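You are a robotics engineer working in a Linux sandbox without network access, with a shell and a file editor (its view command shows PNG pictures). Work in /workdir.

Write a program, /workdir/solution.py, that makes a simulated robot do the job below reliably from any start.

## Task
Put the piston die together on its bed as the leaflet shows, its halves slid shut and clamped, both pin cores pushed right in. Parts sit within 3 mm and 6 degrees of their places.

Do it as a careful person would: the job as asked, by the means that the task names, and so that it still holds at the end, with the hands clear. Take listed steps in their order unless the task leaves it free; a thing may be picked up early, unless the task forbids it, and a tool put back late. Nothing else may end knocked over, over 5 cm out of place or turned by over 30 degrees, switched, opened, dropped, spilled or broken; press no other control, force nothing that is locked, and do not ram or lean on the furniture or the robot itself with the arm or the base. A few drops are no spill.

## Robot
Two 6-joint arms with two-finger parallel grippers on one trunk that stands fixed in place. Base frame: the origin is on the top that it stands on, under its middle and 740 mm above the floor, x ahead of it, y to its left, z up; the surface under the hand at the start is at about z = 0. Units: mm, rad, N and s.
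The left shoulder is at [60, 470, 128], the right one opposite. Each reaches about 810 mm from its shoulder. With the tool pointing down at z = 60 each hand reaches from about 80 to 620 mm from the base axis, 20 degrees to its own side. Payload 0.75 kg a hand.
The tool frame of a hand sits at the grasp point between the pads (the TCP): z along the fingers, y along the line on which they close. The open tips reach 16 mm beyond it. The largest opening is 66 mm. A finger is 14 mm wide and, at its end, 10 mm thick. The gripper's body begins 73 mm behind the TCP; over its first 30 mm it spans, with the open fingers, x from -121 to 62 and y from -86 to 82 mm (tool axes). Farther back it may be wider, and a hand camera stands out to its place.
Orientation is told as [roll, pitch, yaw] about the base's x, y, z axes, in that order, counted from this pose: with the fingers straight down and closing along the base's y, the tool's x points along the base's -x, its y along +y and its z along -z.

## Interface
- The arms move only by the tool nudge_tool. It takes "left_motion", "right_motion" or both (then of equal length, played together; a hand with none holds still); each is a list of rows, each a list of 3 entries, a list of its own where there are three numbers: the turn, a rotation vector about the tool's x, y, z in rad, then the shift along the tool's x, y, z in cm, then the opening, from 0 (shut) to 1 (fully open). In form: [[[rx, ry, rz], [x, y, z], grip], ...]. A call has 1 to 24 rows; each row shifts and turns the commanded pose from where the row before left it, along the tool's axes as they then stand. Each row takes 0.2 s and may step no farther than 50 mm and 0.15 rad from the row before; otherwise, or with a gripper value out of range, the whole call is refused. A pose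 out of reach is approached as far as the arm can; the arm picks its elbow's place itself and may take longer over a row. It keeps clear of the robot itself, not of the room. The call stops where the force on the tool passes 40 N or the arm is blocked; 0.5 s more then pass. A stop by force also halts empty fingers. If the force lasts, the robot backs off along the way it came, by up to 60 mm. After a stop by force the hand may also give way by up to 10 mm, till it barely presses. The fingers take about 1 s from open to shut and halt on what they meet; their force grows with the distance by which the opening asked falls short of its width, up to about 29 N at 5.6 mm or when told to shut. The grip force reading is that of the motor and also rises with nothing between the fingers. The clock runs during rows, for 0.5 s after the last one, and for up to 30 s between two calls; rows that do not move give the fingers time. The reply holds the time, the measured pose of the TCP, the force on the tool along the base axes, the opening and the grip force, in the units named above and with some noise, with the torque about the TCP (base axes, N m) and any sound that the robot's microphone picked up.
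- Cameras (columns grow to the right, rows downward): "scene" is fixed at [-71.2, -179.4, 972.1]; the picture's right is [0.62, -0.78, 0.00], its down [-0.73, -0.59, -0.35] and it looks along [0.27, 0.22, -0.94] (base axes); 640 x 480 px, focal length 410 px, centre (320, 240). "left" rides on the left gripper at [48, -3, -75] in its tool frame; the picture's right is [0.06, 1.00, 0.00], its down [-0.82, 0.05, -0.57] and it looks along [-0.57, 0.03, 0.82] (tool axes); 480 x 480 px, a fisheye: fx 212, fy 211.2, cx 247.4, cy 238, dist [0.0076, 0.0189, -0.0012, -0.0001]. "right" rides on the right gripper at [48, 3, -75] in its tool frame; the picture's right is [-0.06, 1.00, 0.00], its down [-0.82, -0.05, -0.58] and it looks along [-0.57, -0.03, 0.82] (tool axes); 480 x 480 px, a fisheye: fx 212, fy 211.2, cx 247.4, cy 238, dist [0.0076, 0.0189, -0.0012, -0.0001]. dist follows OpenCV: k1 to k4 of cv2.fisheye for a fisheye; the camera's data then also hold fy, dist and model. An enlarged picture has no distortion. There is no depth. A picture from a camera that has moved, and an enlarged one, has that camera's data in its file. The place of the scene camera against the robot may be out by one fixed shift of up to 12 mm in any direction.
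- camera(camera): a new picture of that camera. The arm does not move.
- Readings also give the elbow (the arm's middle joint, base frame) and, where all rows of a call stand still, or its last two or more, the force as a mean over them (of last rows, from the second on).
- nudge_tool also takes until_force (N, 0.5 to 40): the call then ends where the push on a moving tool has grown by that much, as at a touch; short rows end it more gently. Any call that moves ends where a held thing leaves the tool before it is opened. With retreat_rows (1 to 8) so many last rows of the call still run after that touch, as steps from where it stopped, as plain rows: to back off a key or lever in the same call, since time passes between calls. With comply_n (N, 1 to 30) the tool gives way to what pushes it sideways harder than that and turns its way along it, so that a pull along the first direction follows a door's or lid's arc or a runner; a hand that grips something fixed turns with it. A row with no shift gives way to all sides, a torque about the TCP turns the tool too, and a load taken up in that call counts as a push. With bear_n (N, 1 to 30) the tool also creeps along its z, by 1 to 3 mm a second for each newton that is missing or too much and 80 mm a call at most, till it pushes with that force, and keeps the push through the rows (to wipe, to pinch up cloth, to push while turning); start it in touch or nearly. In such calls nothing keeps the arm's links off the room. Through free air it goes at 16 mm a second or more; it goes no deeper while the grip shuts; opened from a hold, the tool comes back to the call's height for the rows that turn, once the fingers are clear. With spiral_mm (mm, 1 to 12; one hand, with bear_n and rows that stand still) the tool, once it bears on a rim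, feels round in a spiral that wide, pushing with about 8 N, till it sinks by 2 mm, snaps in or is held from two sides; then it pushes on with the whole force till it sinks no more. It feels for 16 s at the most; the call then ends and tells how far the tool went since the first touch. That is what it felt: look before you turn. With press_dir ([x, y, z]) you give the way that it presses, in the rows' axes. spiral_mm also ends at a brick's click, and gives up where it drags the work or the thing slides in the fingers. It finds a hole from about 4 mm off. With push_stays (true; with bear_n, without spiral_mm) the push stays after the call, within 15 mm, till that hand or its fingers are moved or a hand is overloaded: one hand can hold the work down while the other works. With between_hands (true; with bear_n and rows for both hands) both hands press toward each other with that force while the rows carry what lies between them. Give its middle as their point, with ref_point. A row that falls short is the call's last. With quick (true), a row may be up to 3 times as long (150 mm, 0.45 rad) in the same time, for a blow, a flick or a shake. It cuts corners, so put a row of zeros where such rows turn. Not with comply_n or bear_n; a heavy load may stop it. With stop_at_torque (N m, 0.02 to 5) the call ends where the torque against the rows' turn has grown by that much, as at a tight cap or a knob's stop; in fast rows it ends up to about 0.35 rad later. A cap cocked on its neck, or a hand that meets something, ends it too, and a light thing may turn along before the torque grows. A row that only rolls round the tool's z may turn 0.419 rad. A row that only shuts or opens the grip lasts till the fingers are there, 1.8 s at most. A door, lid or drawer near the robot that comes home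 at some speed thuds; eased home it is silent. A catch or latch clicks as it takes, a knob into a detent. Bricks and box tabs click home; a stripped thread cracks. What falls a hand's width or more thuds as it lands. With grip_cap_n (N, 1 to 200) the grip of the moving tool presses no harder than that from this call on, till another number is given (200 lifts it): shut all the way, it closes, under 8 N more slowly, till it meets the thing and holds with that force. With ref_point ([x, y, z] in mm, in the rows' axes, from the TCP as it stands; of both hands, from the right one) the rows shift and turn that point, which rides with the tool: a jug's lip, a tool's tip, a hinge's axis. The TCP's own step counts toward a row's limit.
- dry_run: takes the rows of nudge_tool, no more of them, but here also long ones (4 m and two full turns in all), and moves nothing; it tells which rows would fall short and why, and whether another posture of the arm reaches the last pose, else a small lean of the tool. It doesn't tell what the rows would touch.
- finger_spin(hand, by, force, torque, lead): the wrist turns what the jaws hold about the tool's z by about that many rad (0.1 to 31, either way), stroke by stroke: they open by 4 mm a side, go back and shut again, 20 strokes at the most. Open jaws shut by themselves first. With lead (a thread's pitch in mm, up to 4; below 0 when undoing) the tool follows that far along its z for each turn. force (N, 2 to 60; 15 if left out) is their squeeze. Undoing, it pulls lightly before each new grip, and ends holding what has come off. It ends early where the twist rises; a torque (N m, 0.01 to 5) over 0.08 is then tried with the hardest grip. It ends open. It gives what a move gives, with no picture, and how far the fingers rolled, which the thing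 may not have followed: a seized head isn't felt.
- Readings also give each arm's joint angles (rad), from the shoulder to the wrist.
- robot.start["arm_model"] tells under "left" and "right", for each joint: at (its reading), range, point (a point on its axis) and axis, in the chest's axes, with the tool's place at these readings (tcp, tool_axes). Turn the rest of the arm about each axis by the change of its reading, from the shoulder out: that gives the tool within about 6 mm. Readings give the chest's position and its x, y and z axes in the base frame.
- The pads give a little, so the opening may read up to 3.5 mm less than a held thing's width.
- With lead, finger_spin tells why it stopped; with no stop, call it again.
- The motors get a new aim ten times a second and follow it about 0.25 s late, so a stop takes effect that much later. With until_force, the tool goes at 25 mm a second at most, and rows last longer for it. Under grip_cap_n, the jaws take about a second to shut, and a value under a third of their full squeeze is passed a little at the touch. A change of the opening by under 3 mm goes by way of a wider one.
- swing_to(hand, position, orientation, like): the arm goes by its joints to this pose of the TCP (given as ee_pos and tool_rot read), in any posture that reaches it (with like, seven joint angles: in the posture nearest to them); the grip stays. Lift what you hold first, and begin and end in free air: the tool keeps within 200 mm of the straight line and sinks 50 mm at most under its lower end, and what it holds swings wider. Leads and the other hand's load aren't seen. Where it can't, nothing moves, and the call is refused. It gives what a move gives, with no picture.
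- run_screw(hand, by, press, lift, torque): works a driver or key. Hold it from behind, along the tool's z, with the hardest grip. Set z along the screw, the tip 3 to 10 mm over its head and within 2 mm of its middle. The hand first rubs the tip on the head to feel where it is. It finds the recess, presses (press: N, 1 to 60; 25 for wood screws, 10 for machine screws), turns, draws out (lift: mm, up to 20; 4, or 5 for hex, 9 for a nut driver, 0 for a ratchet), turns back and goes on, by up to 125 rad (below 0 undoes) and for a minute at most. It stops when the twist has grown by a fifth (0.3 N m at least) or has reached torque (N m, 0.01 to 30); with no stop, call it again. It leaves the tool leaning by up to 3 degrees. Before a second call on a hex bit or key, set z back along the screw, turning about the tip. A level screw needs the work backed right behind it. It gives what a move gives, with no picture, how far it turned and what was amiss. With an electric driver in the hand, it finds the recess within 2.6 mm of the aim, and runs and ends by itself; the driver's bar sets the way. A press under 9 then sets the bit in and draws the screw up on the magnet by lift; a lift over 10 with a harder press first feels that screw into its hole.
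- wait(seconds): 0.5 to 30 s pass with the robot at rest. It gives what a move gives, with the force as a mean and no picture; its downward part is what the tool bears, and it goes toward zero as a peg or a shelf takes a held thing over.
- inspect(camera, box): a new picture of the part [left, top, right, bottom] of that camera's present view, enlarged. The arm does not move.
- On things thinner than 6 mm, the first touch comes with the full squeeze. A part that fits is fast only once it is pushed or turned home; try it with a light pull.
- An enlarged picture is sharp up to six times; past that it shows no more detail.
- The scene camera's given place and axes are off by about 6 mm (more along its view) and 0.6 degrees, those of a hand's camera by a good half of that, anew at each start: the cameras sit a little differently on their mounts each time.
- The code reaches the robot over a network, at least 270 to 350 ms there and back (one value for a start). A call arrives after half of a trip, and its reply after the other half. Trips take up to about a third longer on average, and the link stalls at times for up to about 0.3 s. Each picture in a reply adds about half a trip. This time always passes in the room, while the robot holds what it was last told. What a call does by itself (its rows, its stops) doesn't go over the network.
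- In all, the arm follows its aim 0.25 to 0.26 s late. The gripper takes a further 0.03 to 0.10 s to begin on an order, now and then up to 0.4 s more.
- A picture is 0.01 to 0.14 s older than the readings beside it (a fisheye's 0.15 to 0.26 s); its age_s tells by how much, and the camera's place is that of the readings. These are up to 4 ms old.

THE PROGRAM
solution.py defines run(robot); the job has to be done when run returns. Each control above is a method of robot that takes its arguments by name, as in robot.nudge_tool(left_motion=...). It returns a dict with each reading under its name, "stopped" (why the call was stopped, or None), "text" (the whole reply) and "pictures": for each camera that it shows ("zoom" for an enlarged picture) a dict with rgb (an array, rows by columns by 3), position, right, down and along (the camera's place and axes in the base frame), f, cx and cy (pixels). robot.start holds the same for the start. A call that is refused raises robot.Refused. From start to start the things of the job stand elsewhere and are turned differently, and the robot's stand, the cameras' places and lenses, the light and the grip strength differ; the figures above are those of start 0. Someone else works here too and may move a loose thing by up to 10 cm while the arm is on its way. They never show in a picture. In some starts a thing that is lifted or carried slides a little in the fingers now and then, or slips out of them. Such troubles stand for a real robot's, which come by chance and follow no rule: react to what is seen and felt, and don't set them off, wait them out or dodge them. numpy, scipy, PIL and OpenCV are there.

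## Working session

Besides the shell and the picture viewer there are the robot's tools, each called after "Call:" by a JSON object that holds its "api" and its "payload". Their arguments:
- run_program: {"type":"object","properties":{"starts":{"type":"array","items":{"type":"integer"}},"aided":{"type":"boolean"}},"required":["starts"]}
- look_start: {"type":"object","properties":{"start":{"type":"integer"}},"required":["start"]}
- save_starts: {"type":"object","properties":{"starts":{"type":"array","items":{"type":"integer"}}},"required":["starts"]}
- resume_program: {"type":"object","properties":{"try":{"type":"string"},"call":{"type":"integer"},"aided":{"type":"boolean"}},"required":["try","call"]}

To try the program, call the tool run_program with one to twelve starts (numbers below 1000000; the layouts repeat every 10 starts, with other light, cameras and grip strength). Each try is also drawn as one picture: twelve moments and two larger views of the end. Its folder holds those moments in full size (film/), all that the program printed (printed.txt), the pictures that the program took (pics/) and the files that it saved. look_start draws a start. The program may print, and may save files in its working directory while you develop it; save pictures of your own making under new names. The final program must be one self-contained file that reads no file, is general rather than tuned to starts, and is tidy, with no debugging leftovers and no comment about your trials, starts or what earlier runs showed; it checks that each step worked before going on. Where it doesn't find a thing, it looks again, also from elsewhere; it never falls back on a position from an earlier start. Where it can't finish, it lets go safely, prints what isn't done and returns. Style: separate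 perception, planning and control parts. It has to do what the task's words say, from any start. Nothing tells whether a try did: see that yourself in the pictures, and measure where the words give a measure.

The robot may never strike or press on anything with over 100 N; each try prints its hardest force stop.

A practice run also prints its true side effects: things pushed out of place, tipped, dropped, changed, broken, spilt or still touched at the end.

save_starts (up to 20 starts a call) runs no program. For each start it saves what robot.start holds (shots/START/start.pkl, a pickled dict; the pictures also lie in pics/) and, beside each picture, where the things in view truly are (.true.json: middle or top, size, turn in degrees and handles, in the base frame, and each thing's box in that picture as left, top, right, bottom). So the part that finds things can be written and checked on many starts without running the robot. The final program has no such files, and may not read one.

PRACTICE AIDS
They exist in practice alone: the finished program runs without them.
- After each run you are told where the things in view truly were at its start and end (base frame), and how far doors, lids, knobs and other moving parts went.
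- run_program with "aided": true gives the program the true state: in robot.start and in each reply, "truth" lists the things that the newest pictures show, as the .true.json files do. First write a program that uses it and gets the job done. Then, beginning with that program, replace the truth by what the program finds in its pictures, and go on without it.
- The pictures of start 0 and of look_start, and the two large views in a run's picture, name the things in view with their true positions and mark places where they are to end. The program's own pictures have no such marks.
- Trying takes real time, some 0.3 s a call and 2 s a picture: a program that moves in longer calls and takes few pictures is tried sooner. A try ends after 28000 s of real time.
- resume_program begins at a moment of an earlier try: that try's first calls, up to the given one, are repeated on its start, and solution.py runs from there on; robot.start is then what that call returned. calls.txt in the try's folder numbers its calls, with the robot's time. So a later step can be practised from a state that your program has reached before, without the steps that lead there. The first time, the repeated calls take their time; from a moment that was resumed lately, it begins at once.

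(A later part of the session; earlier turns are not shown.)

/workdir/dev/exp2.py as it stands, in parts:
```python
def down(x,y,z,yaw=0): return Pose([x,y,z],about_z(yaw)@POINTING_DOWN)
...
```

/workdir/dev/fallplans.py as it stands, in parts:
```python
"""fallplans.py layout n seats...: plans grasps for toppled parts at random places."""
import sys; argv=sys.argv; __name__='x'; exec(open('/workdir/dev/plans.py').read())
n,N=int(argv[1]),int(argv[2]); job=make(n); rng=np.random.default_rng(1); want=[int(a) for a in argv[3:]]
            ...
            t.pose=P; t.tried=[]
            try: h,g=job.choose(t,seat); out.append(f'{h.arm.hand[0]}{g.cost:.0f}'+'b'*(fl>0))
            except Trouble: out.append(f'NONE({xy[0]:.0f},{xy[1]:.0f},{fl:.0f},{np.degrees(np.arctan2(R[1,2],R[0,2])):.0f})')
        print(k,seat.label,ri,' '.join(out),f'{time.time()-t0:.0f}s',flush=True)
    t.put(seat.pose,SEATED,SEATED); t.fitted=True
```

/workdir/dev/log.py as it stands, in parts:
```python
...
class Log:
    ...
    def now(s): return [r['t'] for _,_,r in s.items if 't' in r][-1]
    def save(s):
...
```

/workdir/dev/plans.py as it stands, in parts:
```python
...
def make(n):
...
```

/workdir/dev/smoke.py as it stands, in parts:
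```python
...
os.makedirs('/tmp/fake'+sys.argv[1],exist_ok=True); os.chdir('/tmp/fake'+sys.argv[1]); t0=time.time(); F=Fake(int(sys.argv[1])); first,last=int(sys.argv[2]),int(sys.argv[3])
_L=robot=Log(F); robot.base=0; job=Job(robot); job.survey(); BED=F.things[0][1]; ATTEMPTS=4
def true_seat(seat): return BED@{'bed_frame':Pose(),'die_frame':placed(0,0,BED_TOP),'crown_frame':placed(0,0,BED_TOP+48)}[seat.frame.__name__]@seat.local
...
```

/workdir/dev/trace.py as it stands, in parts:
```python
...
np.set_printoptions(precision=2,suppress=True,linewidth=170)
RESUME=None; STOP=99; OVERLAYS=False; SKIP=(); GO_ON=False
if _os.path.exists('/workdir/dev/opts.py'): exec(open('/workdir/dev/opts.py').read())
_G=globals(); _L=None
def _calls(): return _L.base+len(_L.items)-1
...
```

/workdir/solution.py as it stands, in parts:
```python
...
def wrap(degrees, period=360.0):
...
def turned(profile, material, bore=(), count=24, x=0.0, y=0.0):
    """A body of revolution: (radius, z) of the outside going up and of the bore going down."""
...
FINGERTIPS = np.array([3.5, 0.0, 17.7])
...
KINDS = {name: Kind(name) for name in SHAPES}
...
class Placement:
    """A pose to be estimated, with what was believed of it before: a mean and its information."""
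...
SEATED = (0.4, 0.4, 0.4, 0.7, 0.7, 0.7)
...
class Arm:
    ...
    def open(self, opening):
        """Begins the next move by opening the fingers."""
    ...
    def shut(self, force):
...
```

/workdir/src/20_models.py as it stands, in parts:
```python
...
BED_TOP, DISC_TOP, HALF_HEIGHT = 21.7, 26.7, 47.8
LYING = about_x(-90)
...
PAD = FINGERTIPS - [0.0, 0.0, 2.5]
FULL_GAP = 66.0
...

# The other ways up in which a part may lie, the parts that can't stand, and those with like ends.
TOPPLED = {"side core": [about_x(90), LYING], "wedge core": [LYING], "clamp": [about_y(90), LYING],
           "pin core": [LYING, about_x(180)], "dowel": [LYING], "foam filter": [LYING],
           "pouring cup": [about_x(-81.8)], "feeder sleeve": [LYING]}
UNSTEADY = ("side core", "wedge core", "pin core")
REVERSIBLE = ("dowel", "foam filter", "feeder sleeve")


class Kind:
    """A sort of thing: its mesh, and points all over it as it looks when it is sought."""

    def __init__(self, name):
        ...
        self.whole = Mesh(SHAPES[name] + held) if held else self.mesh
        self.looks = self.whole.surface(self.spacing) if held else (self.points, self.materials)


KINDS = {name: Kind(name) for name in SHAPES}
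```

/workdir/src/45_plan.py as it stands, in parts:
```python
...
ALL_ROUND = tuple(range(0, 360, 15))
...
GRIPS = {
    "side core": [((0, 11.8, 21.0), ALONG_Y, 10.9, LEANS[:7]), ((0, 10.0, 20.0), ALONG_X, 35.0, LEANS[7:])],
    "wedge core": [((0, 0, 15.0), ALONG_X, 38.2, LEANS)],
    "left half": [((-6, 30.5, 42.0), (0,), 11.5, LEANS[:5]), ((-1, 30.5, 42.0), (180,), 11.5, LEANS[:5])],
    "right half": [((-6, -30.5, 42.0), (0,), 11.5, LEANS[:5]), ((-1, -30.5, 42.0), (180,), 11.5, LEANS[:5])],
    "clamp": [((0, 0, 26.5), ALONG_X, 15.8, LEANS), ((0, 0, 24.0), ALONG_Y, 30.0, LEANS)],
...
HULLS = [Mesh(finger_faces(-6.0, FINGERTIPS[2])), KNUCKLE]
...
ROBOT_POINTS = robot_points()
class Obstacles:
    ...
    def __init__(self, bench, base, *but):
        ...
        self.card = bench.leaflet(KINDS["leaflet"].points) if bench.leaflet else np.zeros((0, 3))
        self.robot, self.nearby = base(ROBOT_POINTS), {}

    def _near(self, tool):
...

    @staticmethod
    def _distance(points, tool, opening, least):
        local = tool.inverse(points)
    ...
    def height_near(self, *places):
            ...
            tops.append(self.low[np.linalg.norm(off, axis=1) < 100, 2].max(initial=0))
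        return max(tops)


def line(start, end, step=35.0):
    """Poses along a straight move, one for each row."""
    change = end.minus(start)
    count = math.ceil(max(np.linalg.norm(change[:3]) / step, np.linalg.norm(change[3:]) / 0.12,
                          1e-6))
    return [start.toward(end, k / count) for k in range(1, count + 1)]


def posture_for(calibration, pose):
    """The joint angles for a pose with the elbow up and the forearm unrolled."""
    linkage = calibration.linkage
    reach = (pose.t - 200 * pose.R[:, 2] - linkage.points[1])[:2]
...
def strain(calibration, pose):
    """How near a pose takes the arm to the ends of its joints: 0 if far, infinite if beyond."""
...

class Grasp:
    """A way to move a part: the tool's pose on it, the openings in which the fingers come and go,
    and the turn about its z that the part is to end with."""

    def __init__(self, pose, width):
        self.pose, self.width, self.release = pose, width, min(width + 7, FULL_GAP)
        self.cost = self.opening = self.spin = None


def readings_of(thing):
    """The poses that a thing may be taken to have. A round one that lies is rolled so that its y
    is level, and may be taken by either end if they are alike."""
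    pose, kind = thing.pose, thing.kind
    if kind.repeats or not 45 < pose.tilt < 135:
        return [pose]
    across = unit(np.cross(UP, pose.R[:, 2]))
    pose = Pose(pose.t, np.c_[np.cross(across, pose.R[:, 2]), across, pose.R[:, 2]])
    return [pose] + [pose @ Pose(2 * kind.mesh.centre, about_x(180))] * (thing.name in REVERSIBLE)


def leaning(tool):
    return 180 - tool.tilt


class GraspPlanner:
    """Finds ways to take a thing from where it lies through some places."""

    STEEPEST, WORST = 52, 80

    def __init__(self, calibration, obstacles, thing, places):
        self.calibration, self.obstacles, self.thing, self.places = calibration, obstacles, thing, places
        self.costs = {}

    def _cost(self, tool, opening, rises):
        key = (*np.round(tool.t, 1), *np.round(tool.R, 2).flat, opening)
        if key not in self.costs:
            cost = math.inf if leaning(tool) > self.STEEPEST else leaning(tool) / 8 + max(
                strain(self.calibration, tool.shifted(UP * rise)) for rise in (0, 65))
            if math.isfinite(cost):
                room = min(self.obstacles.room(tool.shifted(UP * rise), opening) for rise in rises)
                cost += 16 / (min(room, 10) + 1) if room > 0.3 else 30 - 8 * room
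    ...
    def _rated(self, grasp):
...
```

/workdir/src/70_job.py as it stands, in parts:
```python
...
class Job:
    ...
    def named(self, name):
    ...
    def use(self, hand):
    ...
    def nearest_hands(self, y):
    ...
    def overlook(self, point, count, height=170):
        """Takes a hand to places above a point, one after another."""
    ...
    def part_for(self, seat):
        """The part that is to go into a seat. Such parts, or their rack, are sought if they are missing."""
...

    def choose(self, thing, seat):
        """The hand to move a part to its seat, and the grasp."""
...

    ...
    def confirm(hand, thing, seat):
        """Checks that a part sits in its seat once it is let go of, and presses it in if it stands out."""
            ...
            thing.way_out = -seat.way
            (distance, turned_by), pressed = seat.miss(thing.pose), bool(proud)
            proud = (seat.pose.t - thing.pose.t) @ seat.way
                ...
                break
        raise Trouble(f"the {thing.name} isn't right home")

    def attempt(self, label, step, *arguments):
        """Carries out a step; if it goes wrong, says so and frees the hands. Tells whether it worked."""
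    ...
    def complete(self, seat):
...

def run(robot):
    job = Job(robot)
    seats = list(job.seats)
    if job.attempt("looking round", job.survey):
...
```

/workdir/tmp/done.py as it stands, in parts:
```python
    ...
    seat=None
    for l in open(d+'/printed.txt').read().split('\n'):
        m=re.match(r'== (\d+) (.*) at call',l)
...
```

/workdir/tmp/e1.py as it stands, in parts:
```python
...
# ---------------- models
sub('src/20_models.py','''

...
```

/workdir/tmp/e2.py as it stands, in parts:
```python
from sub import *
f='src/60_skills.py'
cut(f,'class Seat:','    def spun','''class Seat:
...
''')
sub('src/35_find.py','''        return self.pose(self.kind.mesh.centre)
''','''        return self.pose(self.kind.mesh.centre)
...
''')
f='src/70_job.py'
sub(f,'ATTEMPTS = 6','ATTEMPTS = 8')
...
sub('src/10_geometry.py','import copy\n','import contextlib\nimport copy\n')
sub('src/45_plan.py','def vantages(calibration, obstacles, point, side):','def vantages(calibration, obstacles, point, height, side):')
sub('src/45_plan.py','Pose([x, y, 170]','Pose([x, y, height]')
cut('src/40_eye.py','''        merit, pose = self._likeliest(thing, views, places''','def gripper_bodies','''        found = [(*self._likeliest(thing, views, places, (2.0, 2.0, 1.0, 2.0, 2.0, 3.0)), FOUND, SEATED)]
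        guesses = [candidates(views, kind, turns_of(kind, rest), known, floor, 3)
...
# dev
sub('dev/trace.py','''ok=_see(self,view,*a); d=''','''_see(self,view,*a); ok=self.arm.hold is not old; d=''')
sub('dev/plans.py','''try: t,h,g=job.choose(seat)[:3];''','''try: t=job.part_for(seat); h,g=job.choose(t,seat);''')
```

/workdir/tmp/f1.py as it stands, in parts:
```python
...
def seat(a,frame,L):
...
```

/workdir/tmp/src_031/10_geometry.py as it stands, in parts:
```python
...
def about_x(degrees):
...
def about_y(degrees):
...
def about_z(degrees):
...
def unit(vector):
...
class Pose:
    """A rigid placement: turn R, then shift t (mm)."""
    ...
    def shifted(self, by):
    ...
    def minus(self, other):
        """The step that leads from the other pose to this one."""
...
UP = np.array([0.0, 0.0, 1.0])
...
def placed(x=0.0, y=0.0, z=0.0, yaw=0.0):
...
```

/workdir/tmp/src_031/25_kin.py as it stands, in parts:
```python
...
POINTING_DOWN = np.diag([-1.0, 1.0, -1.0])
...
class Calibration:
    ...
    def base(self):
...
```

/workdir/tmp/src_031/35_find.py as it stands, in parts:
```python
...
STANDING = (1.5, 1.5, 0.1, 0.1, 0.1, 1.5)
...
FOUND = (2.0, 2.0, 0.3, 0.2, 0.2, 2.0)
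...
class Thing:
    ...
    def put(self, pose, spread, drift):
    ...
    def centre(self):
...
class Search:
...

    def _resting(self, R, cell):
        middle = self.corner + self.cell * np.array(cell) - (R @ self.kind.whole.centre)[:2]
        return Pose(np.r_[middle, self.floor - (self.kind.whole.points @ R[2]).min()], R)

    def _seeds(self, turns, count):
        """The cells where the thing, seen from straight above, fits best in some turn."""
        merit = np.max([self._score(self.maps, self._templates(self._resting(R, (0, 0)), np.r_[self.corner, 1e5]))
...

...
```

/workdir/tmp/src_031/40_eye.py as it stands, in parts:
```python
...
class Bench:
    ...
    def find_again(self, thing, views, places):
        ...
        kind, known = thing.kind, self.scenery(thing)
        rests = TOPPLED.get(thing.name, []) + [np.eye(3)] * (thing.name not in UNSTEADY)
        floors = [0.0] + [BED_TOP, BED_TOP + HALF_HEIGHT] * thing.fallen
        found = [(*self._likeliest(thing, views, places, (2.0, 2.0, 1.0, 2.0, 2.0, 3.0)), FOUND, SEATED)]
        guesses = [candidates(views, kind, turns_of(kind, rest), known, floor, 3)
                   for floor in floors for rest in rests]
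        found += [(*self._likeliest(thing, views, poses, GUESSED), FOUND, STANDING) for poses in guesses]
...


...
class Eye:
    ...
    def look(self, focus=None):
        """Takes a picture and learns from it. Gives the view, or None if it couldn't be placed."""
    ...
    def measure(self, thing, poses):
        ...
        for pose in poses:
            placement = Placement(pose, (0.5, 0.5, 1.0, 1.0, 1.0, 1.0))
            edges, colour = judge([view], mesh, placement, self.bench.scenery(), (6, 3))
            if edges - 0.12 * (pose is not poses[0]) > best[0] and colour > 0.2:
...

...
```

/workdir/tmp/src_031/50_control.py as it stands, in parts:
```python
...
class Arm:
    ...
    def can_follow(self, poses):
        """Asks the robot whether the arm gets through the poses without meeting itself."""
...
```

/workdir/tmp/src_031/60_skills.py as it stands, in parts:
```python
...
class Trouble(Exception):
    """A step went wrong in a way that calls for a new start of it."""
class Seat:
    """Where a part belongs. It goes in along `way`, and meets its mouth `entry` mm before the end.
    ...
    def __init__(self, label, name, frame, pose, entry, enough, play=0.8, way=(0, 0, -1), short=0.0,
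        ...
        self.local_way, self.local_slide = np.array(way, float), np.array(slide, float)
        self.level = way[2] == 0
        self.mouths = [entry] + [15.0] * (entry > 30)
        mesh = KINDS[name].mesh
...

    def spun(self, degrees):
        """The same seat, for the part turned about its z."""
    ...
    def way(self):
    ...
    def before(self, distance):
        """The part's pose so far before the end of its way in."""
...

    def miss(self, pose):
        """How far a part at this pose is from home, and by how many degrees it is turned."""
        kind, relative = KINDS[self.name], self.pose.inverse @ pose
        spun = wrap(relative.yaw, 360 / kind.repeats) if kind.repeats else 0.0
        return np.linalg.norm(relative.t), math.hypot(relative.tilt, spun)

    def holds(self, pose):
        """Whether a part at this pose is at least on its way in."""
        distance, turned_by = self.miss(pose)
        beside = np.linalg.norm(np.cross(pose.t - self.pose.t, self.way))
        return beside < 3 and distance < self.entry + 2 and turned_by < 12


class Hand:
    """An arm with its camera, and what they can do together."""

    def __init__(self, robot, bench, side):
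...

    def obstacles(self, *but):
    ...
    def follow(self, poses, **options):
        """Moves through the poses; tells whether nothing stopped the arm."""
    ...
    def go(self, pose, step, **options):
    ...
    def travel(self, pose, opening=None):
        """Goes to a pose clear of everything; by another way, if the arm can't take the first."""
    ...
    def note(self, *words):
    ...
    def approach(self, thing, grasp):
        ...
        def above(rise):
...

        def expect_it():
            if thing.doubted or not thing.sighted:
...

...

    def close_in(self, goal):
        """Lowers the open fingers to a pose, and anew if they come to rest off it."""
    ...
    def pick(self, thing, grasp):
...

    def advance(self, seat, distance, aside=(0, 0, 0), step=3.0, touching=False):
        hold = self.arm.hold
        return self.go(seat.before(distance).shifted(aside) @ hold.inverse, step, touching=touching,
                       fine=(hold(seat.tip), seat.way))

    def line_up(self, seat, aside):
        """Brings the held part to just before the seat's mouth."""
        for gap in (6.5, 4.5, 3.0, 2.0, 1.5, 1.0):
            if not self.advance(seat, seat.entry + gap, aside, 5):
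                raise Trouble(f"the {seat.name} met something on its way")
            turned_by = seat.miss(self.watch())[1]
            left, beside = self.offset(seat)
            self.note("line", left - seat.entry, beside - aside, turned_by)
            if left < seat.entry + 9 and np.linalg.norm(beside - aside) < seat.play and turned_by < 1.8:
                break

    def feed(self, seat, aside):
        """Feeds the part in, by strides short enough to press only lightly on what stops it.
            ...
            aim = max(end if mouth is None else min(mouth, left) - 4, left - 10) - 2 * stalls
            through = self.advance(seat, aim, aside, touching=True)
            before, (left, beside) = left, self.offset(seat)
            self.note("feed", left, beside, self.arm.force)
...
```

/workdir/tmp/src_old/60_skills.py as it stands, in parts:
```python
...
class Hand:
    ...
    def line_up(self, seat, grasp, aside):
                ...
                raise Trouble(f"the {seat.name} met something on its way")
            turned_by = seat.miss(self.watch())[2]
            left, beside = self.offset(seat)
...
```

```bash
cd /workdir/tmp; python - <<'P'
from sub import *
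cut('src/20_models.py','# The other ways up','\n\nclass Kind','''# The other ways up in which a part may lie, the parts that can't stand, and those with like ends.
ON_ITS_SIDE, ON_ITS_HEAD = about_y(90), about_x(180)
TOPPLED = {"side core": [LYING, LYING.T], "wedge core": [LYING], "clamp": [ON_ITS_SIDE, LYING, ON_ITS_HEAD],
           "pin core": [ON_ITS_SIDE, ON_ITS_HEAD], "dowel": [ON_ITS_SIDE], "foam filter": [ON_ITS_SIDE],
           "pouring cup": [about_y(81.8), ON_ITS_HEAD], "feeder sleeve": [ON_ITS_SIDE]}
UNSTEADY = ("side core", "wedge core", "pin core")
REVERSIBLE = ("dowel", "foam filter", "feeder sleeve")
''')
sub('src/20_models.py','''else (self.points, self.materials)
''','''else (self.points, self.materials)
        self.rests = [np.eye(3)] * (name not in UNSTEADY) + TOPPLED.get(name, [])

    def resting(self, R, spot):
        """The pose of the thing, turned by R, with its middle over a spot of some floor."""
        return Pose(spot - np.r_[(R @ self.whole.centre)[:2], (self.whole.points @ R[2]).min()], R)
''')
cut('src/35_find.py','    def _resting','\n    def _seeds','''    def _resting(self, R, cell):
        return self.kind.resting(R, np.r_[self.corner + self.cell * np.array(cell), self.floor])
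''')
sub('src/40_eye.py','''        rests = TOPPLED.get(thing.name, []) + [np.eye(3)] * (thing.name not in UNSTEADY)
''','')
sub('src/40_eye.py','for floor in floors for rest in rests]','for floor in floors for rest in kind.rests]')
sub('src/45_plan.py','''        self.robot, self.nearby = base(ROBOT_POINTS), {}
''','''        self.robot, self.nearby, self.bed = base(ROBOT_POINTS), {}, bench.bed.pose
''')
sub('src/45_plan.py','''        return max(tops)
''','''        return max(tops)

    def free_spots(self, side, radius):
        """Spots on one side of the table and of the bed to put a thing down on, the roomiest first."""
        points = np.r_[self.low, self.card, self.robot][::3]
        spots = [self.bed([-13, side * 62, BED_TOP])] + [
            np.array([x, side * y, 0.0]) for x in range(60, 400, 25) for y in range(0, 440, 25)]
        rooms = [np.linalg.norm((points[points[:, 2] > spot[2] + 2] - spot)[:, :2], axis=1).min() for spot in spots]
        chosen = []
        for room, spot in sorted(zip(rooms, spots), key=lambda one: -one[0] - 2 * one[1][2]):
            if room > radius + 8 and all(np.linalg.norm(spot - other) > 45 for other in chosen):
                chosen.append(spot)
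        return chosen
''')
cut('src/45_plan.py','class Grasp:',None,'''class Grasp:
    """A way to move a part: the pose that it is taken to have, the tool's pose on it, the openings in
    which the fingers come and go, and the turn about its z that the part is to end with."""

    def __init__(self, source, pose, width):
        self.source, self.pose, self.width, self.release = source, pose, width, min(width + 7, FULL_GAP)
        self.cost = self.opening = self.spin = None


def readings_of(kind, pose):
    """The poses that a thing may be taken to have. A round one that lies is rolled so that its y
    is level, and may be taken by either end if they are alike."""
    if kind.repeats or not 45 < pose.tilt < 135:
        return [pose]
    across = unit(np.cross(UP, pose.R[:, 2]))
    pose = Pose(pose.t, np.c_[np.cross(across, pose.R[:, 2]), across, pose.R[:, 2]])
    return [pose] + [pose @ Pose(2 * kind.mesh.centre, ON_ITS_HEAD)] * (kind.name in REVERSIBLE)


def leaning(tool):
    return 180 - tool.tilt


class GraspPlanner:
    """Finds ways for one hand to take a thing through some places at its seat. A way costs more
    for each lean, strained joint and narrow gap, and more than EASY if the gripper would touch."""

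    STEEPEST, EASY, WORST = 52, 30, 80

    def __init__(self, calibration, obstacles, thing, places):
        self.calibration, self.obstacles, self.thing, self.places = calibration, obstacles, thing, places
        self.costs = {}

    def _cost(self, tool, opening, rises=(0, 10, 25)):
        if leaning(tool) > self.STEEPEST:
            return math.inf
        key = (*np.round(tool.t, 1), *np.round(tool.R, 2).flat, opening)
        if key not in self.costs:
            cost = leaning(tool) / 8 + max(strain(self.calibration, tool.shifted(UP * rise)) for rise in (0, 65))
            if math.isfinite(cost):
                room = min(self.obstacles.room(tool.shifted(UP * rise), opening) for rise in rises)
                cost += 16 / (min(room, 10) + 1) if room > 0.3 else self.EASY - 8 * room
            self.costs[key] = cost
        return self.costs[key]

    def _holds(self, pose, any_lean=False):
        """The grasps from above on the thing at this pose, with the fingertips kept off its floor."""
        kind, grasps = self.thing.kind, []
        floor = pose(kind.mesh.points)[:, 2].min()
        for source, (point, spins, width, leans) in itertools.product(readings_of(kind, pose), GRIPS[kind.name]):
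            for spin, lean in itertools.product(spins, range(0, 360, 10) if any_lean and kind.rests[1:] else leans):
                R = about_z(spin) @ POINTING_DOWN @ about_y(lean)
                tool = source @ Pose(point - R @ PAD, R)
                if leaning(tool) < self.STEEPEST and abs(tool.R[2, 1]) < (0.6 if kind.repeats else 0.2):
                    lack = np.clip(floor + 1.8 - tool(HULLS[0].points)[:, 2].min(), 0, 4)
                    grasps.append(Grasp(source, source.inverse @ tool.shifted(UP * lack), width))
        return grasps

    def _taken(self, grasp):
        """The grasp, with the cost of taking hold."""
        tool = grasp.source @ grasp.pose
        grasp.cost, grasp.opening = min(
            (self._cost(tool, opening, (0, 8, 20, 40)) + extra, opening)
            for opening, extra in ((min(grasp.width + 14, FULL_GAP), 0), (grasp.release, 2)))
        grasp.cost += 10 * sum(np.linalg.norm(tool.minus(tried) / [40, 40, 40, 0.4, 0.4, 0.4]) < 1
                               for tried in self.thing.tried)
        return grasp

    def _seated(self, grasp):
        """The grasp, with the cost of reaching the seat added."""
        if grasp.cost < self.WORST:
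            repeats = self.thing.kind.repeats
            cost, grasp.spin = min(
                (max(self._cost(place @ placed(yaw=spin) @ grasp.pose, grasp.release) for place in self.places), spin)
                for spin in (range(0, 360, 360 // repeats) if repeats else ALL_ROUND))
            grasp.cost += cost
        return grasp

    def grasps(self, pose, limit):
        """Yields the grasps from a pose to the seat, the best first; those that lean more are rated
        only if need be."""
        ranks, rated = {}, []
        for grasp in self._holds(pose):
            ranks.setdefault(round(leaning(grasp.source @ grasp.pose) / 10), []).append(grasp)
        for rank in sorted(ranks):
            rated += [self._seated(self._taken(grasp)) for grasp in ranks[rank]]
            rated.sort(key=lambda grasp: grasp.cost)
            while rated and rated[0].cost < 12 + 3 * rank:
                yield rated.pop(0)
        yield from (grasp for grasp in rated if grasp.cost < limit)

    def detours(self, side, limit):
        """Yields (grasp, pose) to lay the thing down where it can be taken on to its seat. Beyond the
        easy ways, a pose from which it can't yet will do too, the more upright the better."""
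        thing, kind, fallbacks = self.thing, self.thing.kind, []
        grasps = [grasp for grasp in map(self._taken, self._holds(thing.pose, True)) if grasp.cost < limit]
        grasps = sorted(grasps, key=lambda grasp: grasp.cost)[:24]
        spots = [spot for spot in self.obstacles.free_spots(side, kind.mesh.radius)
                 if np.linalg.norm(spot - thing.centre) > 45] if grasps else []
        for spot, rest, yaw in itertools.product(spots[:10], kind.rests, range(0, 360, 30)):
            pose = kind.resting(about_z(yaw) @ rest, spot)
            ways = ((self._cost(pose @ grasp.pose, grasp.release), grasp) for grasp in grasps)
            cost, grasp = next((way for way in ways if way[0] < 16), (None, None))
            if grasp and any(self.grasps(pose, self.EASY - 4)):
                yield grasp, pose
            elif grasp and limit > self.EASY:
                fallbacks.append((cost + grasp.cost + pose.tilt / 5, grasp, pose))
        yield from (way[1:] for way in sorted(fallbacks, key=lambda way: way[0]))
''')
cut('src/70_job.py','    def choose(','    @staticmethod\n    def confirm','''    def moves(self, thing, seat):
        """Yields (hand, grasp, goal) to move a part to its seat or to a spot on its way: easy ones first."""
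        short = seat.enough - 2.5 if thing.pose.tilt > 45 and not seat.level else seat.short
        places = [seat.before(short), seat.pose.shifted(-short * seat.way), seat.before(seat.entry + 12)]
        planners = [(hand, GraspPlanner(hand.calibration, hand.obstacles(thing), thing, places))
                    for hand in self.nearest_hands(thing.centre[1] - seat.pose.t[1] / 2)]
        for limit in (GraspPlanner.EASY, GraspPlanner.WORST):
            for hand, planner in planners:
                for grasp in itertools.islice(planner.grasps(thing.pose, limit), 10):
                    yield hand, grasp, seat.spun(grasp.spin)
            for hand, planner in planners:
                for grasp, pose in itertools.islice(planner.detours(hand.sign, limit), 6):
                    yield hand, grasp, Seat(None, thing.name, Pose, pose, 2, 3, play=2.0)

    def choose(self, thing, seat):
        """The first of the moves that the arm can make."""
        for hand, grasp, goal in self.moves(thing, seat):
            start, end = grasp.source @ grasp.pose, goal.before(goal.short) @ grasp.pose
            if self.use(hand).arm.can_follow(hand.route(hand.arm.pose, start) + hand.route(start, end)):
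                thing.pose = grasp.source
                thing.tried.append(start)
                return hand, grasp, goal
        raise Trouble(f"no grasp reaches the {seat.name}")

    def fit(self, seat):
        thing = self.part_for(seat)
        if thing.fallen and seat.holds(thing.pose):
            thing.fallen, thing.way_out = False, -seat.way
            for hand in self.overlook(seat.pose.t, 1 - seat.level, thing.centre[2] + 70):
                return self.confirm(hand, thing, seat)
        for _ in range(4):
            hand, grasp, goal = self.choose(thing, seat)
            hand.note("grasp", hand.arm.hand, grasp.cost, leaning(thing.pose @ grasp.pose), leaning(goal.pose @ grasp.pose), goal.label or (goal.pose.t[0], goal.pose.t[1], goal.pose.t[2], goal.pose.tilt))
            hand.pick(thing, grasp)
            hand.insert(goal)
            if goal.label:
                return self.confirm(hand, thing, goal)
            thing.put(goal.pose, FOUND, STANDING)
            thing.way_out = UP
        raise Trouble(f"the {seat.name} can't be brought into the right grasp")

''')
sub('dev/plans.py','h,g=job.choose(t,seat)','h,g,_=job.choose(t,seat)')
cut('dev/fallplans.py',"            try: h,g=job.choose","        print(k,seat.label",'''            o=''
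            try:
                for _ in range(4):
                    h,g,goal=job.choose(t,seat); o+=f'{h.arm.hand[0]}{g.cost:.0f}'
                    if goal.label: break
                    t.pose=goal.pose; o+='>' if goal.pose.t[2]<21 or abs(goal.pose.t[1]-job.bench.bed.pose.t[1])>98 else '}'
                out.append(o+'b'*(fl>0))
            except Trouble: out.append(o+f'NONE({xy[0]:.0f},{xy[1]:.0f},{fl:.0f},{np.degrees(np.arctan2(R[1,2],R[0,2])):.0f})')
''')
P
cd ..; export OMP_NUM_THREADS=1; (timeout 560 python dev/fallplans.py 0 6 0 1 2 5 6 7 10 12 14 15 > tmp/f0.txt 2>&1 &  timeout 560 python dev/fallplans.py 7 6 0 1 2 5 6 7 10 12 14 15 > tmp/f7.txt 2>&1; wait); cat tmp/f0.txt tmp/f7.txt
```

```text
0 right side core 0 l4}l19 l2}l19 l24b l1}l19 l12}l19 l1}l19 13s
0 right side core 1 r10>r15b r8>r15b r8>r15b l3>l3>r11>r15 l41>l3>r11>r15 l8>l3>l3>r11> 378s
0 right side core 0 l20 l5>l15 l17>l15 l79>l15 l21b l12>l15 10s
0 right side core 1 r5>r17 r6>r17b r6>r17b r8>r17b l3>l3>l3>l3> NONE(257,100,0,-12) 191s
1 left side core 0 r22 r3}r20 l66>l1>l1>l1> r28 l1>l1>l1>l1> r3}r20 226s
1 left side core 1 l19b l21 l5>l16 l6>l16b NONE(253,167,0,14) l8>l16 12s
2 wedge core 0 l22 NONE(264,96,0,-23) NONE(209,106,0,87) r21 l20b l17 2s
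5 far clamp 0 r18 l20 l8>l16 l3>l16 l20b l18 5s
5 far clamp 1 l18 l15>l16b l16 l1>l16 l20 l18 6s
5 far clamp 2 r11>r19 l2>l1>l1>l1>b l12>l16b l8>l1>l7>l16 l11>l16b l7>l16 79s
6 near clamp 0 l20 l68 l11>l20 l2>l20 l71 l20 12s
```

```bash
cd /workdir/tmp; python - <<'P'
from sub import *
cut('src/45_plan.py','    def free_spots','\n\ndef line','''    def free_spots(self, radius):
        """Spots on the bed and on the table to put a thing down on, the roomiest and nearest first."""
        points, ranked, chosen = np.r_[self.low, self.card, self.robot][::3], [], []
        for spot in [self.bed([-13, y, BED_TOP]) for y in (-62, 62)] + [
                np.array([x, y, 0.0]) for x in range(60, 400, 25) for y in range(-400, 401, 25)]:
            room = np.linalg.norm((points[points[:, 2] > spot[2] + 2] - spot)[:, :2], axis=1).min()
            if room > radius + 8:
                ranked.append((min(room, 80) + 3 * spot[2] - np.linalg.norm(spot - self.bed.t) / 8, spot))
        for _, spot in sorted(ranked, key=lambda one: -one[0]):
            if all(np.linalg.norm(spot - other) > 45 for other in chosen):
                chosen.append(spot)
        return chosen
''')
cut('src/45_plan.py','    def _taken(',None,'''    def _rated(self, grasp, limit, seated=True):
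        """The grasp, with its cost at the seat and then that of taking hold."""
        tool, repeats, grasp.cost = grasp.source @ grasp.pose, self.thing.kind.repeats, 0.0
        if seated:
            grasp.cost, grasp.spin = min(
                (max(self._cost(place @ placed(yaw=spin) @ grasp.pose, grasp.release) for place in self.places), spin)
                for spin in (range(0, 360, 360 // repeats) if repeats else ALL_ROUND))
        if grasp.cost < limit:
            cost, grasp.opening = min((self._cost(tool, opening, (0, 8, 20, 40)) + extra, opening) for opening, extra
                                      in ((min(grasp.width + 14, FULL_GAP), 0), (grasp.release, 2)))
            grasp.cost += cost + 10 * sum(np.linalg.norm(tool.minus(tried) / np.repeat([40, 0.4], 3)) < 1
                                          for tried in self.thing.tried)
        return grasp

    def grasps(self, pose, limit):
        """Yields the grasps from a pose to the seat, the best first; those that lean more are rated
        only if need be."""
        ranks, rated = {}, []
        for grasp in self._holds(pose):
            ranks.setdefault(round(leaning(grasp.source @ grasp.pose) / 10), []).append(grasp)
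        for rank in sorted(ranks):
            rated = sorted(rated + [self._rated(grasp, limit) for grasp in ranks[rank]], key=lambda one: one.cost)
            while rated and rated[0].cost < min(12 + 3 * rank, limit):
                yield rated.pop(0)
        yield from (grasp for grasp in rated if grasp.cost < limit)

    def detours(self, planners, limit):
        """Yields (grasp, pose) to lay the thing down where one of the planners can take it on to its seat.
        Beyond the easy ways, a pose from which none can will do too, the more upright the better."""
        thing, kind, fallbacks = self.thing, self.thing.kind, []
        grasps = [self._rated(grasp, limit, False) for grasp in self._holds(thing.pose, True)]
        grasps = sorted((grasp for grasp in grasps if grasp.cost < limit), key=lambda one: one.cost)
        spots = [spot for spot in self.obstacles.free_spots(kind.mesh.radius)
                 if np.linalg.norm(spot - thing.centre) > 45]
        for spot, rest, yaw in itertools.product(spots[:10], kind.rests, range(0, 360, 30)):
            pose = kind.resting(about_z(yaw) @ rest, spot)
            onward = any(any(planner.grasps(pose, self.EASY - 4)) for planner in planners if grasps)
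            for grasp in grasps if onward or limit > self.EASY and yaw % 90 == 0 else []:
                cost = self._cost(pose @ grasp.pose, grasp.release)
                if cost < 16:
                    fallbacks.append((cost + grasp.cost + pose.tilt / 5, grasp, pose))
                    yield from [(grasp, pose)] * onward
                    break
        yield from (way[1:] for way in sorted(fallbacks, key=lambda way: way[0]))
''')
cut('src/70_job.py','        planners = [(hand, Grasp','    def choose','''        planners = {hand: GraspPlanner(hand.calibration, hand.obstacles(thing), thing, places)
                    for hand in self.nearest_hands(thing.centre[1] - seat.pose.t[1] / 2)}
        for limit in (GraspPlanner.EASY, GraspPlanner.WORST):
            for hand, planner in planners.items():
                for grasp in itertools.islice(planner.grasps(thing.pose, limit), 10):
                    yield hand, grasp, seat.spun(grasp.spin)
            for hand, planner in planners.items():
                for grasp, pose in itertools.islice(planner.detours(planners.values(), limit), 6):
                    yield hand, grasp, Seat(None, thing.name, Pose, pose, 2, 3, play=2.0)

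''')
P
cd ..; export OMP_NUM_THREADS=1; (timeout 560 python dev/fallplans.py 0 6 0 1 2 5 6 7 10 12 14 15 > tmp/f0.txt 2>&1 &  timeout 560 python dev/fallplans.py 7 6 0 1 2 5 6 7 10 12 14 15 > tmp/f7.txt 2>&1; wait); cat tmp/f0.txt tmp/f7.txt
```

```text
0 right side core 0 l4}l19 l2}l19 l24b l1}l19 l12}l19 l1}l19 23s
0 right side core 1 l7>r17b l6>r17b l7>r17b l3>r17 l41>r17 l13>r17 39s
1 left side core 0 l5}r21 l3}r21 l1}r21 l1}r21 l9}r21 l1}r21 22s
1 left side core 1 l16 l6>l18 l19b l4>l18 l6>l18b l76 29s
2 wedge core 0 l76 l17 l20b l51 l8}l22 l22b 11s
5 far clamp 0 l11>r16b l8>r16 l19b l60 l39>r16b l16>r16b 54s
5 far clamp 1 l38>r16b l75 l5>r21 l17b l16 l3>r21 169s
0 right side core 0 l20 l11}l19 l17}l19 l79}l18 l21b l12}l18 33s
0 right side core 1 l4>r17 l8>r17b l7>r17b l7>r17b l4>r17 NONE(257,100,0,-12) 35s
1 left side core 0 r22 l12}r20 l79}r20 r28 l6}r20 l6}r20 19s
1 left side core 1 l19b l21 l10>l24 l7>l24b NONE(253,167,0,14) l8>l18 32s
2 wedge core 0 l22 NONE(264,96,0,-23) NONE(209,106,0,87) r21 l20b l17 10s
5 far clamp 0 r18 l20 l8>l16 l3>l16 l20b l18 14s
5 far clamp 1 l18 l15>l16b l16 l8>r15 l20 l18 42s
```

```bash
cd /workdir/tmp; python - <<'P'
from sub import *
cut('src/45_plan.py','            onward = any(',None,'''            usable = [grasp for grasp in grasps if leaning(pose @ grasp.pose) < self.STEEPEST][:5]
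            grasp = next((grasp for grasp in usable if self._cost(pose @ grasp.pose, grasp.release) < 16), None)
            if grasp and any(any(planner.grasps(pose, self.EASY - 4)) for planner in planners):
                yield grasp, pose
            elif grasp and limit > self.EASY:
                fallbacks.append((grasp, pose))
        yield from sorted(fallbacks, key=lambda way: way[0].cost + way[1].tilt / 5)
''')
sub('src/45_plan.py','STEEPEST, EASY, WORST = 52, 30, 80','STEEPEST, EASY = 52, 30')
sub('src/70_job.py','for limit in (GraspPlanner.EASY, GraspPlanner.WORST):','for limit in (GraspPlanner.EASY, 48, 80):')
P
cd ..; export OMP_NUM_THREADS=1; (timeout 560 python dev/fallplans.py 0 5 5 6 7 10 12 14 15 > tmp/f0.txt 2>&1 &  timeout 560 python -m cProfile -o tmp/prof dev/fallplans.py 7 3 0 5 > tmp/f7.txt 2>&1; wait); cat tmp/f0.txt tmp/f7.txt; python -c "
import pstats; pstats.Stats('tmp/prof').sort_stats('cumtime').print_stats(22)" | cut -c1-150 | tail -26
```

```text
5 far clamp 0 l3>r21 l72b l12>r16b l16 l36>r16b 27s
5 far clamp 1 r18b l3>r21 l20b l16 l16 9s
5 far clamp 2 l7>r16 l7>r16 l1>l7>r16 l12>r16b l1>l7>r16 90s
6 near clamp 0 l16 l16 l16 l16 l18 3s
6 near clamp 1 l17 l13>r16 l16 l4>r15b l16 10s
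6 near clamp 2 l7>r16 l8>r20 l7>r16 l8>r20 l7>r16 20s
7 left pin core 0 l11 l11 l8 l8 l8 3s
7 left pin core 1 l9>l8 l6>l1>l9>l8 l8>l8 l1>l1>l9>l8 l9>l8 159s
10 left dowel 0 r18 r18 r23b r18 r18 17s
12 foam filter 0 r71>r6 r19 r19 r8>r19 r10>r6 65s
14 pouring cup 0 r14 r13 r13 r2>r13 r13 32s
0 right side core 0 l20 l5}l18 l17}l19 15s
0 right side core 1 l12>r20 l6>r17 l4>r17 12s
5 far clamp 0 l8>l16 l17 l16 7s
5 far clamp 1 l16 l17b l16 2s
5 far clamp 2 l8>l16 l10>l16 l2>l7>r15 59s

   ncalls  tottime  percall  cumtime  percall filename:lineno(function)
    403/1    0.010    0.000   96.193   96.193 {built-in method builtins.exec}
        1    0.811    0.811   96.193   96.193 dev/fallplans.py:1(<module>)
       25    0.004    0.000   91.913    3.677 /workdir/src/70_job.py:135(choose)
       50    0.003    0.000   87.358    1.747 /workdir/src/70_job.py:121(moves)
       22    0.083    0.004   75.910    3.450 /workdir/src/45_plan.py:273(detours)
     2952    0.095    0.000   75.190    0.025 /workdir/src/45_plan.py:222(_cost)
25321/24647    0.021    0.000   61.254    0.002 {built-in method builtins.max}
     5916    0.042    0.000   58.687    0.010 /workdir/src/45_plan.py:227(<genexpr>)
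     3944    0.138    0.000   58.617    0.015 /workdir/src/45_plan.py:138(strain)
     4068    0.241    0.000   56.794    0.014 /workdir/src/45_plan.py:122(posture_for)
     4068    0.109    0.000   54.994    0.014 /workdir/src/25_kin.py:75(angles_for)
     4072    3.892    0.001   54.146    0.013 /workdir/src/25_kin.py:40(inverse)
128725/79647    0.112    0.000   42.661    0.001 {built-in method builtins.min}
     2038    0.003    0.000   41.645    0.020 {built-in method builtins.next}
      604    0.009    0.000   38.117    0.063 /workdir/src/45_plan.py:247(_rated)
     1832    0.008    0.000   37.217    0.020 /workdir/src/45_plan.py:284(<genexpr>)
    88616   11.918    0.000   29.063    0.000 /workdir/src/25_kin.py:29(forward)
     1572    0.004    0.000   28.689    0.018 /workdir/src/45_plan.py:255(<genexpr>)
      482    0.008    0.000   21.532    0.045 /workdir/src/45_plan.py:261(grasps)
    80180    0.997    0.000   19.558    0.000 /workdir/src/10_geometry.py:92(minus)
    80180    4.699    0.000   16.294    0.000 /workdir/src/10_geometry.py:19(turn_vector)
     4808    0.045    0.000   16.157    0.003 /workdir/src/45_plan.py:229(<genexpr>)
```

```bash
cd /workdir/tmp; python - <<'P'
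from sub import *
cut('src/60_skills.py','        def expect_it():','    def close_in','''        def sighted(focus=None):
            thing.sighted = False
            if not self.eye.look(focus) and focus is not None:
                self.eye.look()
            return thing.sighted and not thing.doubted

        tips = above(0)(FINGERTIPS)[2]
        top = thing.pose(thing.kind.mesh.points)[:, 2].max() - tips
        high = max(top + 32, 62 - tips)
        self.travel(above(high), grasp.opening)
        there = sighted() or not thing.doubted and self.go(above(high), 8) and sighted()
        there = there and self.go(above(top + 5), 8, fine=(PAD, UP)) and sighted(above(0)(PAD))
        if not (there and self.close_in(above(0))):
            thing.doubted = True
            raise Trouble(f"something keeps the fingers from the {thing.name}" if there else
                          f"the {thing.name} isn't where it was")

''')
cut('src/60_skills.py','    def advance(','    def line_up','''    def advance(self, seat, distance, aside=(0, 0, 0), step=3.0, touching=False):
        """Moves the held part to so far before the end of its way. An aim beyond the end is drawn toward
        the shoulder, since the arm stretches out as it presses down."""
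        hold, goal = self.arm.hold, seat.before(distance).shifted(aside)
        stretch = 0.2 * seat.way[2] * min(distance, 0) * unit((goal.t - self.arm.linkage.points[0]) * [1, 1, 0])
        return self.go(goal.shifted(-stretch) @ hold.inverse, step, touching=touching,
                       fine=(hold(seat.tip), seat.way))

    def centre(self, seat):
        """Lowers a part that nothing guides along x in small steps, till it is right over its place."""
        for distance in (7.0, 5.5, 4.0, 3.0, 2.0):
            self.advance(seat, distance)
            self.note("centre", *self.offset(seat))
            if abs(self.offset(seat)[1][0]) < 0.8 and distance < 6:
                break

''')
sub('src/60_skills.py','''            through = self.advance(seat, aim, aside, touching=True)
''','''            if seat.unguided and 8 < left < seat.entry - 2.5 and not stalls:
                self.centre(seat)
                aim = end
            through = self.advance(seat, aim, aside, touching=True)
''')
sub('src/60_skills.py','''        self.level = way[2] == 0
''','''        self.level, self.unguided = way[2] == 0, name == "clamp"
''')
cut('src/60_skills.py','    def miss(','\n\nclass Hand','''    def miss(self, pose):
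        """How far a part at this pose stands out, how far it lies beside its way, and by how many
        degrees it is turned."""
        kind, relative, away = KINDS[self.name], self.pose.inverse @ pose, self.pose.t - pose.t
        spun = wrap(relative.yaw, 360 / kind.repeats) if kind.repeats else 0.0
        return away @ self.way, np.linalg.norm(np.cross(away, self.way)), math.hypot(relative.tilt, spun)

    def holds(self, pose):
        """Whether a part at this pose is at least on its way in."""
        proud, beside, turned_by = self.miss(pose)
        return beside < 3 and abs(proud) < self.entry + 2 and turned_by < 12
''')
sub('src/60_skills.py','seat.miss(self.watch())[1]','seat.miss(self.watch())[2]')
sub('src/40_eye.py','''            placement = Placement(pose, (0.5, 0.5, 1.0, 1.0, 1.0, 1.0))
''','''            placement = Placement(pose, ((0.5, 0.5, 1.0) if pose.tilt < 45 else (0.3, 1.0, 0.1)) + (1.0,) * 3)
''')
cut('src/70_job.py','            (distance, turned_by), pressed','        raise Trouble(f"the {thing.name} isn\'t right home")','''            pressed, (proud, beside, turned_by) = bool(proud), seat.miss(thing.pose)
            hand.note("done", seat.frame().R.T @ (pose.t - seat.pose.t), turned_by)
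            if beside < 2.3 and turned_by < 5 and proud < (1.3 if seat.level and not pressed else 2.4):
                thing.fitted = True
                return
            if proud < max(0.75 * beside, 1.0):
                break
''')
cut('src/70_job.py','            for hand in self.overlook(seat.pose.t, 1 - seat.level','        for _ in range(4):','''            return self.review(thing, seat)
''')
sub('src/70_job.py','''    @staticmethod
    def confirm''','''    def review(self, thing, seat):
        """Takes a hand to a part that is in its seat, and confirms it from there."""
        hand = self.use(self.nearest_hands(thing.centre[1] - self.bench.bed.pose.t[1] / 2)[0])
        if seat.level:
            hand.travel(Pose(seat.pose([0, 0, 12]) + 52 * UP, about_z(-90 * hand.sign) @ POINTING_DOWN), FULL_GAP)
        else:
            next(self.overlook(seat.pose.t, 1, thing.centre[2] + 70), None)
        hand.eye.look()
        self.confirm(hand, thing, seat)

    @staticmethod
    def confirm''')
cut('src/70_job.py','\n\ndef run(robot)',None,'''
    def settle(self, seat):
        """Looks at a pin core once more, as the later work may have shaken it, and pushes it right in."""
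        thing = min(self.named(seat.name), key=lambda thing: np.linalg.norm(thing.pose.t - seat.pose.t))
        fine = any(self.attempt(seat.label, self.review, thing, seat) for _ in range(3))
        thing.put(thing.pose or seat.pose, SEATED, SEATED)
        return fine

    def carry_out(self):
        """Does the job in the leaflet's order. Gives the seats that are left undone."""
        undone = list(self.seats)
        if self.attempt("looking round", self.survey):
            while undone and self.complete(undone[0]):
                undone.pop(0)
        undone = undone or [seat for seat in self.seats[::-1] if seat.level and not self.settle(seat)]
        for hand in self.hands:
            self.attempt("parking", hand.park)
        return undone


def run(robot):
    undone = Job(robot).carry_out()
    print("Not done: " + ", ".join(seat.label for seat in undone) if undone else "The die is put together.")
''')
cut('dev/trace.py','def run(robot):',None,'''import sys as _sys, random as _random
_rng=_random.SystemRandom(); _out=_sys.stdout; _drops={}; _sum=[]
_travel=Hand.travel
def _travel2(self,pose,opening=None):
    arm=self.arm
    if arm.held and self.leaving and _drops.get(_L.tag):
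        _drops[_L.tag]-=1; poses=self.leaving+self.route(self.leaving[-1],pose); self.leaving=[]; k=_rng.randint(5,max(5,len(poses)-5))
        arm.follow(poses[:k]); print(f'  [{_calls()}] DROP',arm.held.name,arm.pose(arm.hold(arm.held.kind.mesh.centre))); arm.follow(poses[k:k+2],opening=FULL_GAP if self.grasp.width>40 else self.grasp.width+20); arm.shut(200); self.follow([arm.pose])
    return _travel(self,pose,opening)
Hand.travel=_travel2
_complete=Job.complete
def _complete2(self,seat):
    n=self.seats.index(seat); t=_L.now()
    if n in SKIP: return True
    print(f'== {n} {seat.label} at call {_calls()} t={t:.0f} wall={_time.time()-_w0:.0f} cpu={_time.process_time():.0f}',flush=True); _L.tag=seat.label; d=n in DROPS; _drops[seat.label]=int(d)
    ok=_complete(self,seat)
    if d or not ok or _L.now()-t>110: _sum.append(f"{n}{'d'*d}:{'ok' if ok else 'FAIL'}{_L.now()-t:.0f}")
    if not ok and GO_ON and n not in(3,4,13):
        for t in [t for t in self.named(seat.name) if not t.fitted and t.fallen][:1]:
            t.fitted=True; t.name='stray'
            if t.pose is None: self.bench.things.remove(t)
        return True
    return ok
Job.complete=_complete2
_settle=Job.settle
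def _settle2(self,seat):
    print(f'== 16 last {seat.label} at call {_calls()} t={_L.now():.0f}',flush=True); return _settle(self,seat)
Job.settle=_settle2
_run=run
def run(robot):
    global _L,_w0
    _L=robot=Log(robot); robot.base=0; _w0=_time.time(); _sys.stdout=open('trace.txt','w'); print('drops',DROPS)
    try: _run(robot)
    except Exception: _tb.print_exc(file=_sys.stdout); _sum.append(_tb.format_exc()[-300:])
    finally:
        print('end',_L.now(),_time.time()-_w0,_L.wall,flush=True); _sys.stdout=_out; print(*_sum); robot.save(); _pickle.dump(_S,open('states.pkl','wb'))
''')
sub('dev/trace.py','GO_ON=False\n','GO_ON=False; DROPS=()\n')
P
cd ..; for d in runs/029* runs/03[01]_*; do cp $d/printed.txt $d/trace.txt; done; sed -i 's/printed.txt/trace.txt/' tmp/stats.py tmp/die.py tmp/done.py tmp/rel.py tmp/p.sh
cat > dev/opts.py <<'P'
SKIP=(); GO_ON=True
import random as _r
DROPS=sorted(set(_r.SystemRandom().choices(range(16),[3,3,3,.5,.5,2,2,1,1,1,2,2,2,1,2,2],k=6)))
P
./build.sh dev/log.py dev/trace.py; python -m pyflakes solution.py 2>/dev/null | head; sed -i "s/^_L=robot=Log(F)/_w0=0; DROPS=(); _L=robot=Log(F)/" dev/smoke.py; export OMP_NUM_THREADS=1; (timeout 550 python -u dev/smoke.py 1 0 2 "$(cat tmp/fd.py)" > tmp/s1.txt 2>&1 & timeout 550 python -u dev/smoke.py 0 6 9 "import atexit; atexit.register(lambda:print([job.settle(s) for s in job.seats[7:9]]))" > tmp/s2.txt 2>&1; wait); cut -c1-140 tmp/s1.txt | tail -70; cut -c1-140 tmp/s2.txt | tail -60
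```

```text
== 0 right side core 16 cpu=37
== 0 right side core at call 16 t=35 wall=1797884510 cpu=37
  [17] grasp left 2.95 0.32 0.00 right side core
  [23] at grasp [ 0.07 -0.08 -0.01]
FAKE dropped side core [344.14 205.23  17.3 ] -161.36725551599983
right side core: the side core slipped out of the fingers
  [52] found side core [213.59   2.66  15.43] 90.01 -4.39
  [54] grasp right 19.14 41.01 49.00 right side core
right side core: the side core isn't where it was
  [71] found side core [212.9  -17.32  14.47] 91.60 -172.38
  [72] grasp right 11.87 11.78 10.00 [199.17 -61.09  15.45  90.  ]
right side core: the side core isn't where it was
  [81] found side core [214.   -16.4   14.28] 92.91 -173.97
  [82] grasp right 34.66 7.40 10.00 [199.17 -61.09  15.45  90.  ]
right side core: the side core isn't where it was
True
== 1 left side core 86 cpu=157
== 1 left side core at call 86 t=170 wall=1797884636 cpu=157
  [89] grasp left 2.92 0.11 0.00 left side core
  [94] at grasp [ 0.05 -0.05  0.  ]
FAKE dropped side core [322.75 203.7   17.3 ] -25.35034718090816
left side core: the side core slipped out of the fingers
  [105] found side core [211.41   2.22  14.93] 93.76 4.35
  [107] grasp right 13.16 23.83 20.00 [192.24  54.75  15.45  90.  ]
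left side core: the side core isn't where it was
  [118] found side core [214.1  -16.84  14.27] 93.63 -167.70
  [119] grasp right 30.63 16.41 20.00 [192.24  54.75  15.45  90.  ]
left side core: the side core isn't where it was
  [131] found side core [214.07 -16.4   14.19] 93.85 -168.89
  [132] grasp right 15.48 26.18 30.00 [192.24  54.75  15.45  90.  ]
left side core: the side core isn't where it was
True
sim 264.24999999999534 real 218.7325553894043
== 6 near clamp 16 cpu=38
== 6 near clamp at call 16 t=36 wall=1797884511 cpu=38
  [17] grasp left 4.53 0.00 0.00 near clamp
  [22] at grasp [-0.03  0.12 -0.06]
  [29] line 6.55 [-0.19 -0.07 -0.  ] 0.06
  [30] feed 14.57 [ 0. -0. -0.] [0 0 0]
  [31] centre 7.02 [ 0.03  0.   -0.  ]
  [32] centre 5.51 [ 0.04  0.01 -0.  ]
  [33] feed -4.01 [-0.07  0.8   0.  ] [0 0 0]
FAKE seated from [-0.24  0.76 -3.99]
    judge [0.99 0.98]
  [35] done [ 0.21 -0.09  0.13] 0.08
True
== 7 left pin core 35 cpu=47
== 7 left pin core at call 35 t=67 wall=1797884521 cpu=47
  [36] grasp left 8.35 0.14 15.00 left pin core
  [41] at grasp [-0.02 -0.12  0.07]
  [49] line 6.27 [ 0.16 -0.    0.41] 0.06
  [50] feed 22.17 [ 0.1  -0.    0.28] [0 0 0]
  [51] feed 12.03 [ 0.09 -0.    0.41] [0 0 0]
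  [52] feed 1.87 [ 0.1  -0.    0.55] [0 0 0]
  [53] feed -4.18 [ 0.1  -0.    0.64] [0 0 0]
FAKE seated from [ 0.1  -4.11  0.67]
    judge [0.82 0.97]
  [55] done [ 0.04 -0.29 -0.01] 0.23
True
== 8 right pin core 55 cpu=60
== 8 right pin core at call 55 t=102 wall=1797884535 cpu=60
  [57] grasp right 8.44 0.82 15.00 right pin core
  [62] at grasp [-0.12  0.28 -0.02]
  [70] line 6.45 [ 0.06 -0.    0.32] 0.01
  [71] feed 22.27 [ 0.2  -0.    0.37] [0 0 0]
  [72] feed 12.06 [ 0.2  -0.    0.54] [0 0 0]
  [73] feed 1.83 [ 0.21 -0.    0.71] [0 0 0]
  [74] feed -4.25 [ 0.21 -0.    0.82] [0 0 0]
FAKE seated from [0.17 4.22 0.61]
    judge [0.96 0.97]
  [76] done [0.04 0.24 0.  ] 0.16
True
sim 143.10000000000014 real 76.70051527023315
== 16 last left pin core at call 76 t=143
    judge [0.82 0.96]
  [80] done [ 0.02 -0.03 -0.  ] 0.03
== 16 last right pin core at call 80 t=154
    judge [0.97 0.96]
  [84] done [ 0.04  0.09 -0.  ] 0.11
[True, True]
```

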